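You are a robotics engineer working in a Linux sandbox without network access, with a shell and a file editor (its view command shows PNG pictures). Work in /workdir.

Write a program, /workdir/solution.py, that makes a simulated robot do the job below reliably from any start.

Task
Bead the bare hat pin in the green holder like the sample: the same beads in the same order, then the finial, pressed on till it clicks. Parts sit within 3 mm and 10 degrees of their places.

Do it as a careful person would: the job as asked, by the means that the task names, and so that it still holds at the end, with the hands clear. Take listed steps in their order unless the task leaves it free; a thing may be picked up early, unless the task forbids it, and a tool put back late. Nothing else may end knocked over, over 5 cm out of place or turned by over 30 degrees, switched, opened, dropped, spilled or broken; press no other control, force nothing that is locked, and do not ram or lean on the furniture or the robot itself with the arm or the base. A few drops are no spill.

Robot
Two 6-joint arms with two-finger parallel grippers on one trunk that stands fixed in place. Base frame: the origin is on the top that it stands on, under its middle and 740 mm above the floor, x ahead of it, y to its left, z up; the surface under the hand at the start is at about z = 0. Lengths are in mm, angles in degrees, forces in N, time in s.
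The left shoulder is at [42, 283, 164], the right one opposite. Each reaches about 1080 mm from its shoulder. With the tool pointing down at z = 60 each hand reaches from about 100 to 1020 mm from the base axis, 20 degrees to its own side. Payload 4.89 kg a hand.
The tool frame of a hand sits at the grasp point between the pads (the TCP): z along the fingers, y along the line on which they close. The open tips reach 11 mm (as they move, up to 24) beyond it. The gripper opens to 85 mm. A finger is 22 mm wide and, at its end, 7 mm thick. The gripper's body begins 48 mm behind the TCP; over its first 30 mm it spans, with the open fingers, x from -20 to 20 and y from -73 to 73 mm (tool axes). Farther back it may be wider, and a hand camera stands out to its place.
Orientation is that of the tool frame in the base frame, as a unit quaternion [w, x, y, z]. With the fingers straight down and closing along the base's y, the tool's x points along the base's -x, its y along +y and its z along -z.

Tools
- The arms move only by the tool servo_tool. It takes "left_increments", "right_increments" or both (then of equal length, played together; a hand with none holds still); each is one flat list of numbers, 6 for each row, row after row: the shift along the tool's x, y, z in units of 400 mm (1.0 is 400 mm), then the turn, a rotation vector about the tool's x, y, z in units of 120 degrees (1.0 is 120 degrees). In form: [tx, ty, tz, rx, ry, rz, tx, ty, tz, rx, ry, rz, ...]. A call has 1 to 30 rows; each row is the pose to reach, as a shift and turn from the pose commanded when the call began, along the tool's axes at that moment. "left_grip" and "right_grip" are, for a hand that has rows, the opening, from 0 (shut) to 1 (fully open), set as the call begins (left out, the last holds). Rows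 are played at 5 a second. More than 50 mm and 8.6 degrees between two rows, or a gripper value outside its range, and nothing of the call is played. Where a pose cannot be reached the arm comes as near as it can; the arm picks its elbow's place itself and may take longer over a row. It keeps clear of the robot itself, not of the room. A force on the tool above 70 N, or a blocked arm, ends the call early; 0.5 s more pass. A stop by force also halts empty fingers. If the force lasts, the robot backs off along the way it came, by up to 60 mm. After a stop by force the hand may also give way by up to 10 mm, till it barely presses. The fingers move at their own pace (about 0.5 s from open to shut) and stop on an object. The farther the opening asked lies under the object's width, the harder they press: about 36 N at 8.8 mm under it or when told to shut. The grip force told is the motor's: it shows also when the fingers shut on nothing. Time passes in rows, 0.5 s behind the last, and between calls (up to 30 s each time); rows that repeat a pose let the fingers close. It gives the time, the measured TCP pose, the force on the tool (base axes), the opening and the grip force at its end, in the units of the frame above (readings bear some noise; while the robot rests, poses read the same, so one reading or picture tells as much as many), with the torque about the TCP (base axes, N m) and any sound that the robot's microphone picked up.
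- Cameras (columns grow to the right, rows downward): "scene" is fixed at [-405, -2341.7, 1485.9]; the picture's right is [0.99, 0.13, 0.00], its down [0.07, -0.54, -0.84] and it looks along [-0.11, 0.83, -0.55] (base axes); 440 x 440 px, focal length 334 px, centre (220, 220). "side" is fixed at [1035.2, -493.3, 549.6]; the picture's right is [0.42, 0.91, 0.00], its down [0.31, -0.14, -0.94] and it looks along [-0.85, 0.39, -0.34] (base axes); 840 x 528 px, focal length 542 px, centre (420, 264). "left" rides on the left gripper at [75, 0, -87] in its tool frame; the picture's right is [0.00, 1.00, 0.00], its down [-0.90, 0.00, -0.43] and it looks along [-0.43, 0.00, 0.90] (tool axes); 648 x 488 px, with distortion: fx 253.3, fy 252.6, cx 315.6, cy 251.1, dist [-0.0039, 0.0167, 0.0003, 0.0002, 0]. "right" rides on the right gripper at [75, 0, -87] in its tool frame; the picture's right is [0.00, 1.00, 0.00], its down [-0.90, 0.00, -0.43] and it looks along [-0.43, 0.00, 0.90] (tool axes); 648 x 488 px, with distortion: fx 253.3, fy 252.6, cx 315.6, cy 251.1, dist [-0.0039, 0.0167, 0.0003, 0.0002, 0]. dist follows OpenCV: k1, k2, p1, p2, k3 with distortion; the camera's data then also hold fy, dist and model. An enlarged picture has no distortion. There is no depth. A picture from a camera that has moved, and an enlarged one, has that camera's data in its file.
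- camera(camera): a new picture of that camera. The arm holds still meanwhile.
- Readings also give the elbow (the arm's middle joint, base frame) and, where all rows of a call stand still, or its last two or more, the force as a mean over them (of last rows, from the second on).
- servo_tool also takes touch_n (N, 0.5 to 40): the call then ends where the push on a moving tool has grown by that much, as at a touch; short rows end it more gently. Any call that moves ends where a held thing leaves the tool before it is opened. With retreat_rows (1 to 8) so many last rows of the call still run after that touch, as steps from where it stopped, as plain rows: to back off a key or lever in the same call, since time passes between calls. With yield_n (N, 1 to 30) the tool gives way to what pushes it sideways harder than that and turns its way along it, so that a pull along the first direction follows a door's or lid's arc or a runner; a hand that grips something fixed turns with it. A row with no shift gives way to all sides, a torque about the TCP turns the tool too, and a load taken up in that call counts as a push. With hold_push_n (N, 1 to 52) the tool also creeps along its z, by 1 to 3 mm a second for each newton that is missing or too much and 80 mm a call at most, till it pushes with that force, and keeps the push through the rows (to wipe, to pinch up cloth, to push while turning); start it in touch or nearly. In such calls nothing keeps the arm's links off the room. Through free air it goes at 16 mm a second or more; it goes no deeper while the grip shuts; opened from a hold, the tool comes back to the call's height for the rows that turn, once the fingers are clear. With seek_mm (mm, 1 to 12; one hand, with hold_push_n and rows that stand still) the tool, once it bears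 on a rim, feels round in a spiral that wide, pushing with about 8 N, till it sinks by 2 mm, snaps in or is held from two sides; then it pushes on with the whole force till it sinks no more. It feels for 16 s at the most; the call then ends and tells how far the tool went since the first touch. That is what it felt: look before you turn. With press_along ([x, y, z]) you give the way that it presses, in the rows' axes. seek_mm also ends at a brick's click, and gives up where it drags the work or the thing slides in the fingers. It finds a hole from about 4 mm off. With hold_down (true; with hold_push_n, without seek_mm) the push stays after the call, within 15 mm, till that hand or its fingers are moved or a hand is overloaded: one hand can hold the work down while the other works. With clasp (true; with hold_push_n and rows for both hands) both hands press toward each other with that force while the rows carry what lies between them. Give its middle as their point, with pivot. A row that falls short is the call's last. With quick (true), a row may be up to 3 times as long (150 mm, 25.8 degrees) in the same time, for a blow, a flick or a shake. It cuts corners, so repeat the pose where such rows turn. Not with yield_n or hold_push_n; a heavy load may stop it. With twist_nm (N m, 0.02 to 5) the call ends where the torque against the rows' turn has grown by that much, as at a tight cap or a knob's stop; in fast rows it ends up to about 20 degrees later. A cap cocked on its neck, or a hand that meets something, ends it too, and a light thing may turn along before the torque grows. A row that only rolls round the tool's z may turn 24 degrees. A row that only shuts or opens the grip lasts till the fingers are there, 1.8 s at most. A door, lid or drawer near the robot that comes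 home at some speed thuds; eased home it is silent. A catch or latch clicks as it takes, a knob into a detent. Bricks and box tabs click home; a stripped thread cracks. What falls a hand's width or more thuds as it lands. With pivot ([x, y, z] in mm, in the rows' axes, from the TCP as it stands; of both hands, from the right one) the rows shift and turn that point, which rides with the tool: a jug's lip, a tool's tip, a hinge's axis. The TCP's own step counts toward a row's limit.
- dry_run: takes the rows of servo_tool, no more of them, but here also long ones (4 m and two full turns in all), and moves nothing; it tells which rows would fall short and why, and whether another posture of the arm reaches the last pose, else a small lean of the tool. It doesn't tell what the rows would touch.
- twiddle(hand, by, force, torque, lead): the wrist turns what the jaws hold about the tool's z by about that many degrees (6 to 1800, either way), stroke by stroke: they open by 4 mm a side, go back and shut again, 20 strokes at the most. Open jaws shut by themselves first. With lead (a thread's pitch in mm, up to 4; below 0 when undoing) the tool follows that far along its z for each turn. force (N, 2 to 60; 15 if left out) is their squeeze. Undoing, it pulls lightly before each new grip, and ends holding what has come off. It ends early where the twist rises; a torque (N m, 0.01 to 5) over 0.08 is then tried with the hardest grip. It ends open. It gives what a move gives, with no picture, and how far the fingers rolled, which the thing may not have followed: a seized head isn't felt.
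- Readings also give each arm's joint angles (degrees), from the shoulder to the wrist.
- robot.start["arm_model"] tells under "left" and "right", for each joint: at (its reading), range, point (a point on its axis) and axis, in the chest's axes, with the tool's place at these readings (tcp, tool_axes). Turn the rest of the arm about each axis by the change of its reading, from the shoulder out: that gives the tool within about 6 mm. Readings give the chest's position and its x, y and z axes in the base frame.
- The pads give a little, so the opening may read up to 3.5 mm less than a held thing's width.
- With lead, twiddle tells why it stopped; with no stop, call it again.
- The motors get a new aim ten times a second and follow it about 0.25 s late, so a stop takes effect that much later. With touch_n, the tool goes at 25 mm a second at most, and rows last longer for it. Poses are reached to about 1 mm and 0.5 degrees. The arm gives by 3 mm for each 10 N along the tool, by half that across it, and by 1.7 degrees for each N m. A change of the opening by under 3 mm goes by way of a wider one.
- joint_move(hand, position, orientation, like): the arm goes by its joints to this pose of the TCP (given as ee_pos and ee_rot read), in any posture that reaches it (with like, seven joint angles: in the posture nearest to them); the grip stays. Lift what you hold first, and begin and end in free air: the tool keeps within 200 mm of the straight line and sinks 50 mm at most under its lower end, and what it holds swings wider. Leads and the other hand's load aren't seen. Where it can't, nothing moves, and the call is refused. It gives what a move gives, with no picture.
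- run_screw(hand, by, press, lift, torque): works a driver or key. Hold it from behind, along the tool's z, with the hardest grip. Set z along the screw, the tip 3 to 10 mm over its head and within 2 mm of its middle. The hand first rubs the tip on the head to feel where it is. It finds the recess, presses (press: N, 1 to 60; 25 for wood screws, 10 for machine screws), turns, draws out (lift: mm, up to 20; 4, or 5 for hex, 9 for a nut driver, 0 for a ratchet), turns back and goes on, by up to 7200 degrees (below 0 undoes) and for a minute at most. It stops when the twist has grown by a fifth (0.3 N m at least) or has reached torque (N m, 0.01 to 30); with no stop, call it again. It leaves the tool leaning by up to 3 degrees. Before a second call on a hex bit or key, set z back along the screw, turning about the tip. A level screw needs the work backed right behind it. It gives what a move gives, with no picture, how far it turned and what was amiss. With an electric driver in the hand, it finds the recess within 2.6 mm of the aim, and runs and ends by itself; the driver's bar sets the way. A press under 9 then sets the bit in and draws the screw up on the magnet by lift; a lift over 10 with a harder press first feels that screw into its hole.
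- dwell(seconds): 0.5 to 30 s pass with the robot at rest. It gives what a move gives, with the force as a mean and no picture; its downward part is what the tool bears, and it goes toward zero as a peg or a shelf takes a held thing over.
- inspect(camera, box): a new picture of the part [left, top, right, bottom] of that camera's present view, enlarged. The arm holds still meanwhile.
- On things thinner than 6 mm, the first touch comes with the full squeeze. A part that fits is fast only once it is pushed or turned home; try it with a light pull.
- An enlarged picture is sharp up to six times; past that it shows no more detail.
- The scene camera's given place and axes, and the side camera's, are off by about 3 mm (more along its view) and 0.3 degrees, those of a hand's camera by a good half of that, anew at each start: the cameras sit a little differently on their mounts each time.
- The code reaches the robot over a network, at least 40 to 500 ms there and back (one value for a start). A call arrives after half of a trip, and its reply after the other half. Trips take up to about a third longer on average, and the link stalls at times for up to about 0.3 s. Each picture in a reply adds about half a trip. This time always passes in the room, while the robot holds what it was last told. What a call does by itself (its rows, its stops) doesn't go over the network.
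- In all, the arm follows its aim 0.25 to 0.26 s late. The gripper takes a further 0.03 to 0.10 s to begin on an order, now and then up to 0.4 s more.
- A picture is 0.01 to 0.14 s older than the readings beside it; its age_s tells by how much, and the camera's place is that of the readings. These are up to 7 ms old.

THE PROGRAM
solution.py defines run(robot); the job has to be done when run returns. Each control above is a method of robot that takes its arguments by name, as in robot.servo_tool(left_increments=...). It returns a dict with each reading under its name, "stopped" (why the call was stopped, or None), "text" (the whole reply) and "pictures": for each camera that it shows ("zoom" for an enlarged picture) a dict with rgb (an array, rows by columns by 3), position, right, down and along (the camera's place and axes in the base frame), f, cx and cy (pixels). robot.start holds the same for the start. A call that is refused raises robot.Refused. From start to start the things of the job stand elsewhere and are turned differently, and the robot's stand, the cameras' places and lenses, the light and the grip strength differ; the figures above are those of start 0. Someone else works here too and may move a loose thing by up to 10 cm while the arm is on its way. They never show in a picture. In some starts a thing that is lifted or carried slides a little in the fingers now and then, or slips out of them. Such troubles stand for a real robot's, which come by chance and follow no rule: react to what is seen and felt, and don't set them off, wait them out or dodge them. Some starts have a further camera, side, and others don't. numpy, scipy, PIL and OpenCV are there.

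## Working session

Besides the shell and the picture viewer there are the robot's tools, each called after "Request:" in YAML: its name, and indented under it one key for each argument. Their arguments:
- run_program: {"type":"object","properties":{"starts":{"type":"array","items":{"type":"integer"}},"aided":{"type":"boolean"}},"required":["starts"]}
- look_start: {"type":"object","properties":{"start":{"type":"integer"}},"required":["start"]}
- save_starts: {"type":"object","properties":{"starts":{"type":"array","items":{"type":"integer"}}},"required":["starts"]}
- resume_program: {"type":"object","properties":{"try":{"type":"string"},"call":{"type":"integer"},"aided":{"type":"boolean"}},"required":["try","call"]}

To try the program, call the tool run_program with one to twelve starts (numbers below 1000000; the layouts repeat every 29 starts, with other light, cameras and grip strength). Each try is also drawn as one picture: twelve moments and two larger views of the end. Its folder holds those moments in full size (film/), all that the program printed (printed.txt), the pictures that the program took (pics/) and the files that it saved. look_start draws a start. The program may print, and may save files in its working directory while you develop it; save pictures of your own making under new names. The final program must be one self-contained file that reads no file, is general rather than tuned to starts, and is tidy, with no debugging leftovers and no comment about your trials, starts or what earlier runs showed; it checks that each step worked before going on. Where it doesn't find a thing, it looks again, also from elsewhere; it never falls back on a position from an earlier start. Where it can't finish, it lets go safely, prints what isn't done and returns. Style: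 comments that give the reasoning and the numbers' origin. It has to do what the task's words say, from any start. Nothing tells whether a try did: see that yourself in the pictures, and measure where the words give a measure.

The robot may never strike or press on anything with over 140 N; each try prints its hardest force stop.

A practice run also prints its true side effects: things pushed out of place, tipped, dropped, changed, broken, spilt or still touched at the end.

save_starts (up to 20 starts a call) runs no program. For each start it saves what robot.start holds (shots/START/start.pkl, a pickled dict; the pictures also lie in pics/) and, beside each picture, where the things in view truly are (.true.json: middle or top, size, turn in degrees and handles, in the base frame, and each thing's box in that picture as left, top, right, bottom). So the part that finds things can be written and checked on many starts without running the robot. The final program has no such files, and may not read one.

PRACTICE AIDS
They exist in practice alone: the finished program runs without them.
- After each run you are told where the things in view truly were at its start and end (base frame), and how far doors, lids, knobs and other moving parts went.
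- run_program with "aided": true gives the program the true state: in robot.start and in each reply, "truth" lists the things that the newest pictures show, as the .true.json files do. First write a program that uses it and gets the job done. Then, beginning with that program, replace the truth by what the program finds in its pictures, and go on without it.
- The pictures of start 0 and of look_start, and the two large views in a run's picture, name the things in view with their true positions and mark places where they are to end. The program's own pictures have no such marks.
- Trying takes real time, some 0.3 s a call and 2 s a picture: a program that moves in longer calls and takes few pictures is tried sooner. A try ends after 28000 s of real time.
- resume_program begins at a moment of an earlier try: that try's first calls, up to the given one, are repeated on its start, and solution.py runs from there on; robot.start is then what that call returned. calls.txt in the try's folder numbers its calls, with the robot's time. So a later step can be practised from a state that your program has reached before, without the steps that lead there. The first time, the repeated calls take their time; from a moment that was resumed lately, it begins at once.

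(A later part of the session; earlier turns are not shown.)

Request:
run_program:
  starts: [1,4,0]

```text
start 1: the program ran to its end; ended at 525 s after 229 calls; force stops 0; side effects: none; picture: runs/014_start1/film.png
truly, at the start (base frame, mm): gold wheel bead middle [132.0, 16.0, 5.0], turned -179.0 degrees; teal barrel bead middle [272.0, -102.0, 18.0], turned -169.0 degrees; white round bead middle [167.0, -48.0, 9.0], turned 35.0 degrees; pink cube bead middle [152.0, -91.0, 8.0], turned 117.0 degrees; purple faceted bead middle [369.0, 191.0, 7.0], turned 53.0 degrees; gold wheel bead middle [365.0, -167.0, 5.0], turned -58.0 degrees; pin finial middle [95.0, -124.0, 13.0], turned 103.0 degrees; red round bead middle [270.0, -288.0, 19.0], turned -90.0 degrees; sample hat pin middle [369.0, -35.0, 115.0], turned -107.0 degrees; bare hat pin middle [250.0, -60.0, 100.0], turned -90.0 degrees; bead board middle [240.0, -260.0, 8.0], turned -90.0 degrees; orange barrel bead middle [210.0, -260.0, 20.0], turned -90.0 degrees
truly, at the end (base frame, mm): teal barrel bead middle [250.0, -60.0, 110.0], turned -140.0 degrees; white round bead middle [251.0, -60.0, 129.0], turned 5.0 degrees; pink cube bead middle [251.0, -60.0, 146.0], turned 95.0 degrees; purple faceted bead middle [251.0, -61.0, 161.0], turned 44.0 degrees; gold wheel bead middle [251.0, -60.0, 173.0], turned -60.0 degrees; pin finial middle [250.0, -60.0, 192.0], turned 97.0 degrees
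truly, parts that move: vacuum pot switch turns from 0 (shut) to 90 (open) degrees: 0 at the start, 0 to 0 on the way, 0 at the end

start 4: the program ran to its end; ended at 602 s after 261 calls; force stops 0; side effects: none; picture: runs/014_start4/film.png
truly, at the start (base frame, mm): gold wheel bead middle [458.0, -58.0, 5.0], turned 119.0 degrees; teal barrel bead middle [345.0, -19.0, 18.0], turned 83.0 degrees; white round bead middle [440.0, 63.0, 9.0], turned 68.0 degrees; pink cube bead middle [253.0, -176.0, 8.0], turned -46.0 degrees; purple faceted bead middle [271.0, -66.0, 7.0], turned -175.0 degrees; gold wheel bead middle [418.0, -55.0, 5.0], turned 164.0 degrees; pin finial middle [279.0, 93.0, 23.0], turned 167.0 degrees; sample hat pin middle [468.0, -158.0, 115.0], turned -68.0 degrees; bare hat pin middle [350.0, -60.0, 100.0], turned -90.0 degrees; red round bead middle [370.0, -288.0, 19.0], turned -90.0 degrees; orange barrel bead middle [310.0, -260.0, 20.0], turned -90.0 degrees; bead board middle [340.0, -260.0, 8.0], turned -90.0 degrees; bead board middle [315.0, 130.0, 8.0], turned -85.0 degrees; blue cube bead middle [285.0, 127.0, 18.0], turned -85.0 degrees
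truly, at the end (base frame, mm): gold wheel bead middle [350.0, -60.0, 95.0], turned 120.0 degrees; teal barrel bead middle [349.0, -60.0, 110.0], turned 53.0 degrees; white round bead middle [349.0, -61.0, 129.0], turned 22.0 degrees; pink cube bead middle [349.0, -60.0, 146.0], turned -45.0 degrees; purple faceted bead middle [350.0, -61.0, 161.0], turned 180.0 degrees; gold wheel bead middle [349.0, -61.0, 173.0], turned 149.0 degrees; pin finial middle [350.0, -60.0, 192.0], turned 121.0 degrees
truly, parts that move: vacuum pot switch turns from 0 (shut) to 90 (open) degrees: 0 at the start, 0 to 0 on the way, 0 at the end

start 0: the program ran to its end; ended at 792 s after 314 calls; force stops 0; side effects: none; picture: runs/014_start0/film.png
truly, at the start (base frame, mm): gold wheel bead middle [244.0, -116.0, 5.0], turned 151.0 degrees; teal barrel bead middle [252.0, -316.0, 20.0], turned -137.0 degrees; white round bead middle [249.0, 234.0, 9.0], turned -53.0 degrees; purple faceted bead middle [53.0, 132.0, 7.0], turned -167.0 degrees; gold wheel bead middle [293.0, -436.0, 15.0], turned 110.0 degrees; pin finial middle [202.0, -152.0, 13.0], turned 103.0 degrees; bare hat pin middle [300.0, -110.0, 100.0], turned -90.0 degrees; sample hat pin middle [416.0, -68.0, 115.0], turned -69.0 degrees; red round bead middle [350.0, -360.0, 19.0], turned -66.0 degrees
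truly, at the end (base frame, mm): gold wheel bead middle [300.0, -110.0, 173.0], turned 164.0 degrees; teal barrel bead middle [299.0, -110.0, 110.0], turned -130.0 degrees; white round bead middle [299.0, -111.0, 129.0], turned -127.0 degrees; pink cube bead middle [299.0, -110.0, 146.0], turned 0.0 degrees; purple faceted bead middle [299.0, -110.0, 161.0], turned 135.0 degrees; gold wheel bead middle [299.0, -111.0, 95.0], turned 121.0 degrees; pin finial middle [300.0, -110.0, 192.0], turned 130.0 degrees
```

View /workdir/runs/014_start0/film.png

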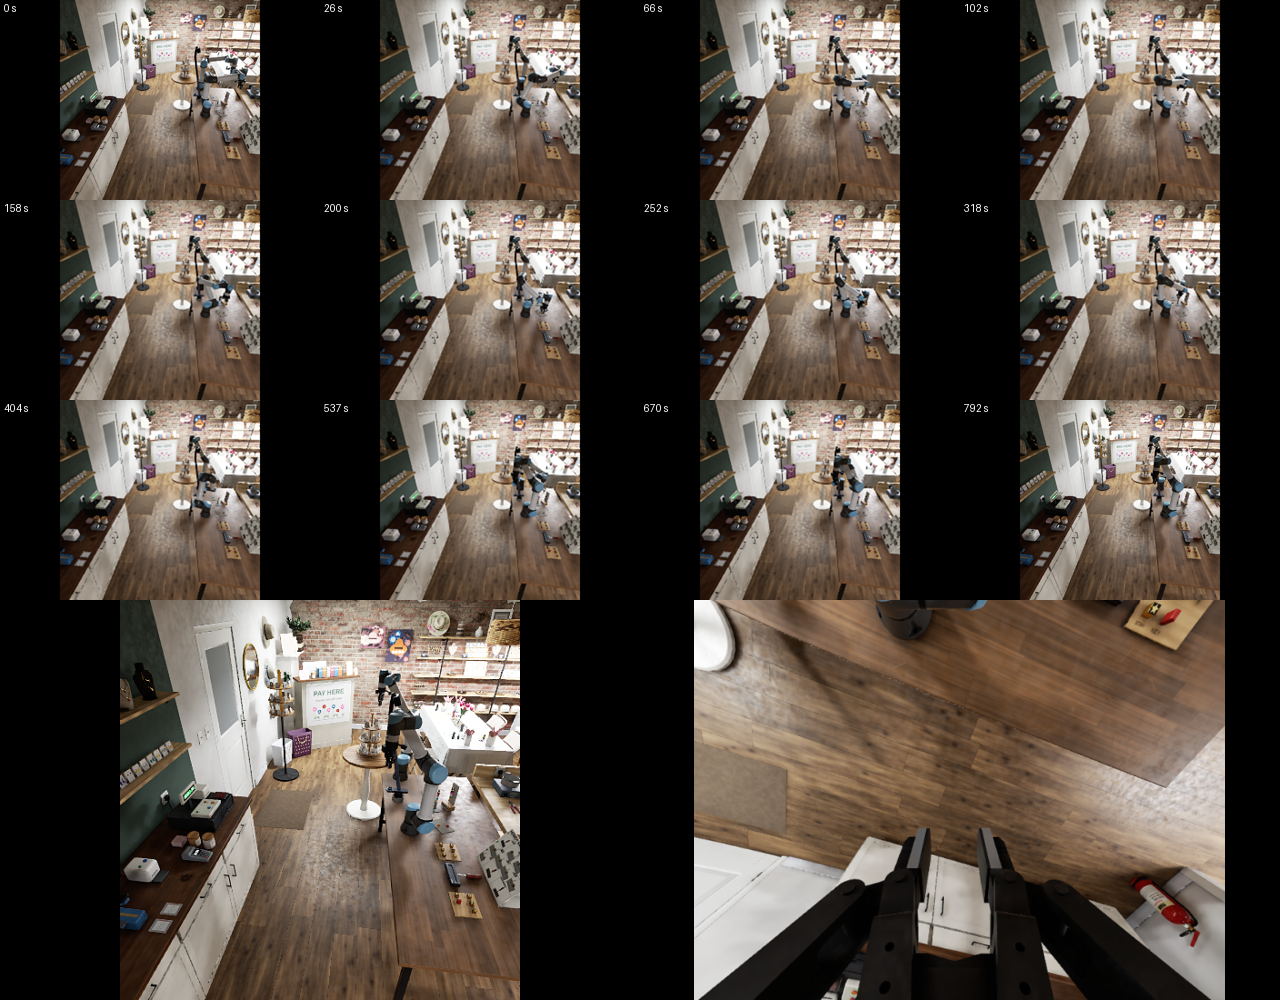

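```bash
cd /workdir && grep -v 'play ' runs/014_start0/log.txt | cut -c1-260
```

```text
[8 7s]    slab (90, 60, 8) [ 301.69 -108.22    4.  ] 90 0.52
[8 12s]    slab (110, 60, 40) [415.95 -66.23  20.  ] 111 0.3
[8 16s]    slab (170, 120, 10) [291.18  91.8    5.  ] 90 0.72
[8 16s]    slab (170, 120, 10) [ 311.94 -343.97    5.  ] 114 0.65
[9 16s]    tip 100 [-3.91 -0.9  -0.02] 0.92
[10 17s]    tip 50 [-2.41 -0.84 -1.21] 0.91
[11 17s]    tip 20 [-1.09 -0.37 -0.65] 0.82
[12 17s]    tip 0 [-0.76 -1.31 -0.38] 0.96
[13 17s]    tip -30 [ 3.01 -6.95 -0.76] 0.47
[14 17s]    tip -70 [-1.28 -2.64  1.9 ] 0.86
[15 17s]    tip -110 [-1.97 -3.68  2.03] 0.92
[16 18s]    tip -150 [ -5.06 -10.97   4.75] 0.68
[16 18s] calibrated right [ 0.56 -2.31 -0.08  0.09 -0.41 -1.11 -2.98 -3.48 -1.23] [0.36 0.33 0.12 1.58 3.84 1.07 1.26 6.56]
[17 18s]    tip 100 [-4.4  -1.79  0.54] 0.93
[18 18s]    tip 50 [-3.12 -1.23 -1.08] 0.95
[19 18s]    tip 20 [-2.2   0.26 -0.78] 0.92
[20 18s]    tip 0 [-0.99 -0.58 -0.54] 0.97
[21 18s]    tip -30 [-0.6  -0.12 -0.24] 0.91
[22 19s]    tip -70 [-1.27 -2.37  1.71] 0.72
[23 19s]    tip -110 [-1.06 -3.1   1.45] 0.65
[24 19s]    tip -150 [-1.8  -3.32  2.11] 0.79
[24 19s] calibrated right [-0.42 -1.93  1.45 -0.01 -0.21 -0.11 -2.54 -2.56 -0.43] [0.05 0.01 0.02 0.36 6.73 0.12 0.11 8.19 0.07 0.32 0.08 0.1  0.34 0.13 0.58 0.14]
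[24 24s]    spot gold wheel bead [(0.73, [283.0, -359.0, 22.0]), (0.72, [244.0, -116.0, 7.0]), (0.59, [293.0, -439.0, 14.0])]
[24 24s]    spot teal barrel bead [(0.8, [251.0, -315.0, 23.0])]
[24 25s]    spot white round bead [(0.77, [248.0, 232.0, 12.0]), (0.16, [234.0, -295.0, 17.0]), (0.16, [390.0, -393.0, 14.0])]
[24 26s]    spot pink cube bead [(0.52, [226.0, -76.0, 10.0])]
[24 26s]    spot purple faceted bead [(0.61, [52.0, 133.0, 8.0])]
[24 26s]    spot red round bead [(0.65, [350.0, -360.0, 20.0])]
[24 26s]    spot orange barrel bead [(0.83, [283.0, -359.0, 21.0]), (0.23, [243.0, -116.0, 8.0]), (0.08, [293.0, -439.0, 14.0])]
[24 27s]    spot blue cube bead [(0.7, [260.0, 90.0, 17.0])]
[24 33s]    spot finial [(0.39, [201.0, -151.0, 15.0]), (0.3, [312.0, -162.0, 7.0]), (0.26, [231.0, 200.0, 12.0])]
[25 33s]    on pin 89.5 [0.68 0.   0.   0.   0.   0.   0.   0.  ]
[25 33s]    on pin 99.5 [0.   0.67 0.   0.   0.   0.   0.   0.  ]
[25 33s]    on pin 119.5 [0.   0.   0.57 0.   0.   0.   0.   0.  ]
[25 33s]    on pin 137.5 [0.   0.   0.   0.79 0.   0.   0.   0.  ]
[25 34s]    on pin 153.5 [0.  0.  0.  0.  0.6 0.  0.  0. ]
[25 34s]    on pin 167.5 [0.72 0.   0.   0.   0.   0.   0.   0.  ]
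[25 34s]    on pin 177.5 [0. 0. 0. 0. 0. 0. 0. 0.]
[25 34s] sample ['gold wheel bead', 'teal barrel bead', 'white round bead', 'pink cube bead', 'purple faceted bead', 'gold wheel bead']
[26 34s]    on pin 89.5 [0.75 0.   0.   0.   0.   0.   0.   0.  ]
[26 34s]    on pin 99.5 [0.   0.61 0.   0.   0.   0.   0.   0.  ]
[26 34s]    on pin 119.5 [0.   0.   0.54 0.   0.   0.   0.   0.  ]
[26 34s]    on pin 137.5 [0.   0.   0.   0.62 0.   0.   0.   0.  ]
[26 34s]    on pin 153.5 [0.   0.   0.   0.   0.68 0.   0.   0.  ]
[26 34s]    on pin 167.5 [0.61 0.   0.   0.   0.   0.   0.   0.  ]
[26 34s]    on pin 177.5 [0. 0. 0. 0. 0. 0. 0. 0.]
[26 34s] sample ['gold wheel bead', 'teal barrel bead', 'white round bead', 'pink cube bead', 'purple faceted bead', 'gold wheel bead']
[27 35s]    measure gold wheel bead 1 [ 282.1  -359.11   22.06] 30 [0.42 0.28 0.93]
[28 36s]    measure gold wheel bead 2 [ 282.5  -359.9    20.75] 30 [0.39 0.29 0.93]
[29 38s]    measure gold wheel bead 3 [ 282.86 -359.35   20.79] 27 [0.34 0.8  0.92]
[32 41s]    spot gold wheel bead [(0.67, [293.0, -437.0, 18.0]), (0.19, [283.0, -359.0, 21.0]), (0.15, [430.0, -143.0, 13.0])]
[33 42s]    measure gold wheel bead 1 [ 293.53 -437.31   16.72] 1 [0.8  0.91 0.98]
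[34 43s]    measure gold wheel bead 2 [ 292.2  -437.07   14.38] 2 [0.75 0.88 0.86]
[34 44s] grasp right gold wheel bead 1.8 z [-0.19 -0.18 -0.97] y [-0.68  0.74  0.  ] at [-7.5   0.   21.38] 27.38666487320323
[35 44s]    confirm [-0.28  0.04  0.  ] [0.83 0.9 ] 0.9444444
[35 44s]    gripped 17.7 [0.83 0.39 0.62] [ 0.5 -0.1 -0.1]
[36 45s]    in hand [-2.02 -0.02  0.16] ray 1.37 tilt 1.8 edges 0.76 tip [-0.2   0.18  0.  ] 0.86 lowest 116.0
[36 45s]    entry True [ 0.07  0.38 -5.75] [0.5 0.3 1. ] False
[36 45s]    lowered [ 0.67 -0.02 -0.05] [ 0.   0.5 -0.1]
[37 45s]    on pin 89.06591926664686 [0.75 0.   0.   0.   0.   0.   0.   0.  ]
[38 47s]    measure teal barrel bead 1 [ 250.95 -317.68   21.27] 0 [0.88 0.85 0.96]
[39 48s]    measure teal barrel bead 2 [ 250.92 -316.84   19.75] 0 [0.9  0.88 0.97]
[39 49s] grasp right teal barrel bead 0.4 z [-0.25 -0.07 -0.97] y [-0.26  0.96  0.  ] at [-3.   0.  17.5] 26.9
[40 49s]    confirm [0.07 0.25 0.  ] [0.94 0.9 ] 1.0
[40 49s]    gripped 16.6 [ 0.34 -0.83  0.58] [-0.3  0.5  0.3]
[41 50s]    in hand [-1.52 -0.01 -0.95] ray 0.2 tilt 1.8 edges 0.86 tip [-0.34 -0.36  0.  ] 0.93 lowest 117.0
[41 50s]    entry True [-0.43  0.03 -6.09] [ 0.7 -0.4 -0.8] False
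[41 50s]    lowered [0.17 0.23 0.31] [ 0.3  0.5 -0.6]
[42 50s]    on pin 99.06591926664686 [0.   0.76 0.   0.   0.   0.   0.   0.  ]
[43 51s]    measure white round bead 1 [247.04 232.48  10.72] 1 [0.83 0.83 0.96]
[44 52s]    measure white round bead 2 [247.95 233.22   8.99] 0 [0.85 0.87 0.96]
[44 53s] grasp right white round bead 0.11 z [ 0.  0. -1.] y [-0.26  0.97  0.  ] at [ 0.    0.   16.38] 30.1
[45 53s]    confirm [0.11 0.21 0.  ] [0.88 0.9 ] 0.9444444
[45 53s]    gripped 20.1 [-0.16 -0.03 -0.06] [-0.1 -0.3  0.2]
[46 54s]    in hand [-0.86  0.02 -0.2 ] ray 0.36 tilt 0.1 edges 0.82 tip [-0.33  0.    0.  ] 0.88 lowest 129.5
[46 54s]    entry True [-0.29 -0.69 -5.78] [ 0.3  1.  -0.3] False
[46 54s]    lowered [0.31 0.11 0.72] [ 0.6 -0.3  0.8]
[47 54s]    on pin 119.06591926664686 [0.   0.   0.65 0.   0.   0.   0.   0.  ]
[48 56s]    measure pink cube bead 1 [225.74 -77.13   8.21] 1 [0.82 0.83 0.91]
[49 59s]    measure pink cube bead 2 [226.2  -77.33   7.34] 1 [0.79 0.87 0.94]
[49 60s] grasp right pink cube bead 0.33 z [ 0.  0. -1.] y [0.97 0.25 0.  ] at [ 0.    0.   18.52] 25.980613254815978
[50 60s]    confirm [0.13 0.2  0.  ] [0.81 0.89] 0.8703704
[50 60s]    gripped 16.0 [-0.32  0.83  0.34] [ 0.  -0.2 -0.4]
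[51 61s]    in hand [-0.24  0.12  3.2 ] ray 2.74 tilt 1.5 edges 0.8 tip [-0.01  0.64  0.  ] 0.78 lowest 146.5
[51 61s]    entry True [-0.14  0.42 -6.53] [ 0.4 -0.1 -0.7] False
[51 61s]    lowered [-0.14 -0.48  0.57] [-0.1  0.   0.4]
[52 61s]    on pin 137.06591926664686 [0.   0.   0.   0.75 0.   0.   0.   0.  ]
[53 63s]    measure purple faceted bead 1 [ 52.06 131.85   7.33] 1 [0.78 0.8  0.94]
[54 65s]    measure purple faceted bead 2 [ 51.79 131.46   6.54] 0 [0.81 0.86 0.94]
[54 66s] grasp right purple faceted bead 1.1 z [-0.18  0.19 -0.97] y [0.74 0.68 0.  ] at [-5.5   0.   20.42] 29.052558883257653
[55 66s]    confirm [ 0.15 -0.01  0.  ] [0.86 0.92] 0.962963
[55 66s]    gripped 19.1 [ 0.99  0.33 -0.79] [-0.5  0.6 -0.8]
[56 67s]    in hand [-0.05 -0.01 -0.26] ray -0.18 tilt 0.0 edges 0.75 tip [-0.28  0.25  0.  ] 0.93 lowest 161.5
[56 67s]    entry True [ 0.52  0.79 -5.78] [0.5 0.1 0.8] False
[56 67s]    lowered [-0.28  0.39  1.42] [-0.2 -0.1  3.4]
[57 67s]    on pin 153.06591926664686 [0.   0.   0.   0.   0.74 0.   0.   0.  ]
[58 68s]    measure gold wheel bead 1 [ 282.98 -359.84   24.22] 5 [0.35 0.95 0.5 ]
[61 70s]    spot gold wheel bead [(0.74, [283.0, -359.0, 19.0]), (0.12, [209.0, -165.0, 11.0]), (0.11, [303.0, -449.0, 9.0])]
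[62 71s]    measure gold wheel bead 1 [ 283.79 -359.64   17.47] 31 [0.43 0.27 0.96]
[63 73s]    measure gold wheel bead 2 [ 282.79 -359.58   17.1 ] 76 [0.42 0.12 0.98]
[64 74s]    measure gold wheel bead 3 [ 283.04 -359.42   15.82] 24 [0.42 0.81 0.94]
[65 77s]    measure gold wheel bead 4 [ 283.05 -358.44   14.75] 29 [0.39 0.38 0.96]
[66 80s]    measure gold wheel bead 5 [ 283.16 -358.58   14.39] 31 [0.38 0.38 0.96]
[67 81s]    measure gold wheel bead 1 [ 208.71 -163.66   16.76] 90 [0.41 0.   0.  ]
[68 82s]    measure gold wheel bead 1 [ 309.91 -446.85    7.32] 67 [0.32 0.   0.  ]
[69 82s]    tip 100 [-0.45 -1.02 -0.43] 0.93
[70 82s]    tip 50 [-1.52  0.34 -0.4 ] 0.88
[71 82s]    tip 20 [-1.86  0.85 -0.83] 0.95
[72 82s]    tip 0 [-1.49  1.67 -0.69] 0.96
[73 83s]    tip -30 [-1.1  -1.84 -1.17] 0.76
[74 83s]    tip -70 [ 0.9   2.08 -1.39] 0.89
[75 83s]    tip -110 [ 1.54  1.68 -0.98] 0.95
[76 83s]    tip -150 [-6.55  3.02  2.5 ] 0.74
[76 83s] calibrated left [ 0.21 -0.7  -1.37  0.07 -0.02 -0.07 -0.96  1.21 -5.04] [1.03 0.14 0.07 0.79 1.09 0.3  2.35 7.38]
[77 83s]    tip 100 [-0.15 -1.16 -0.5 ] 0.91
[78 84s]    tip 50 [-1.32 -0.44 -0.44] 0.93
[79 84s]    tip 20 [-1.86  0.07 -0.72] 0.91
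[80 84s]    tip 0 [-1.77  0.66 -0.62] 0.96
[81 84s]    tip -30 [-1.68  0.97  0.03] 0.92
[82 84s]    tip -70 [ 0.27  2.69 -1.71] 0.8
[83 84s]    tip -110 [ 0.74  2.68 -1.23] 0.8
[84 84s]    tip -150 [ 1.94  1.74 -1.36] 0.82
[84 85s] calibrated left [-0.89  0.9  -0.45 -0.09  0.02 -0.05  0.05  0.8  -1.42] [0.03 0.04 0.13 0.08 3.67 0.2  0.3  9.38 0.05 0.14 0.06 0.17 0.68 0.25 0.38 0.65]
[92 89s]    spot gold wheel bead [(0.78, [286.0, -364.0, 13.0]), (0.7, [243.0, -116.0, 8.0]), (0.16, [334.0, -1.0, 7.0])]
[93 90s]    measure gold wheel bead 1 [ 282.1  -360.4    13.49] 28 [0.45 0.22 0.63]
[94 91s]    measure gold wheel bead 2 [ 282.59 -358.47   14.05] 29 [0.43 0.17 0.73]
[95 93s]    measure gold wheel bead 3 [ 283.31 -359.68   15.26] 29 [0.4  0.36 0.75]
[96 95s]    measure gold wheel bead 4 [ 283.28 -359.78   15.08] 32 [0.38 0.35 0.79]
[97 98s]    measure gold wheel bead 5 [ 283.26 -359.73   15.03] 33 [0.37 0.33 0.79]
[98 99s]    measure gold wheel bead 1 [ 244.16 -118.09    6.61] 3 [0.82 0.89 0.93]
[99 101s]    measure gold wheel bead 2 [ 243.69 -116.57    4.12] 1 [0.83 0.91 0.97]
[99 103s] grasp left gold wheel bead 1.26 z [ 0.  0. -1.] y [ 0.72 -0.69  0.  ] at [ 5.5  -0.   21.38] 27.38666487320323
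[100 103s]    confirm [0.19 0.6  0.  ] [0.85 0.93] 0.962963
[100 103s]    gripped 17.2 [ 0.52 -0.45 -0.  ] [-0.5 -0.3 -0.3]
[101 104s]    in hand [0.29 0.18 0.97] ray 0.67 tilt 1.1 edges 0.78 tip [0.68 0.49 0.  ] 0.85 lowest 173.5
[101 104s]    entry True [ 0.36 -0.52 -5.39] [ 0.6 -0.1 -0.5] False
[101 104s]    lowered [-0.14  0.68  0.71] [-0.3 -0.9 -0.3]
[102 105s]    on pin 165.64476732712274 [0.71 0.   0.   0.   0.   0.   0.   0.  ]
[103 106s]    measure finial 1 [ 202.5  -149.11   12.05] 30 [0.03 0.   1.  ]
[104 108s]    measure finial 1 [ 318.17 -160.09   13.14] 27 [0.43 0.   0.67]
[105 109s]    measure finial 2 [ 307.63 -168.86   11.5 ] 101 [0.33 0.   1.  ]
[106 110s]    measure finial 1 [236.82 201.98  17.31] 30 [0.01 0.   1.  ]
[109 116s]    spot finial [(0.51, [151.0, -74.0, 11.0]), (0.25, [159.0, -350.0, 8.0]), (0.24, [324.0, -374.0, 22.0])]
[110 117s]    measure finial 1 [151.56 -75.2   14.17] 0 [0.93 0.   1.  ]
[111 118s]    measure finial 2 [151.51 -74.08  12.29] 0 [0.85 0.   1.  ]
[111 118s] grasp left finial 0.26 z [ 0.  0. -1.] y [ 0.87 -0.5   0.  ] at [ 0.    0.   13.49] 27.0
[112 118s]    confirm [-0.06 -0.06  0.  ] [0.84 0.  ] 1.0
[112 118s]    gripped 16.9 [0.45 0.34 0.42] [ 0.5 -0.3 -0.8]
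[113 119s]    in hand [ 0.3   0.14 -0.59] ray -0.65 tilt 1.4 edges 0.84 tip [ 0.22 -0.33  0.  ] 0.97 lowest 191.5
[113 119s]    entry True [-0.59 -0.4  -5.07] [0.5 0.5 1.4] False
[113 119s]       text time: 773.6 | left_ee_pos: [299.5, -110.0, 205.2] | left_ee_rot: [0.0, 0.708, 0.706, -0.001] | left_force: [-0.4, 0.0, 0.3] | left_wrist_torque: [-0.01, -0.02, -0.01] | left_grip_width: 16.9 | left_finger_force: 29.7 | left_joint angles: 
[113 119s]    press 10.0 [0.21 0.1  2.23] True
[113 119s]    lowered [0.21 0.1  2.23] [-0.4  0.   0.3]
[113 119s] END ['gold wheel bead', 'teal barrel bead', 'white round bead', 'pink cube bead', 'purple faceted bead', 'gold wheel bead', 'finial']
```

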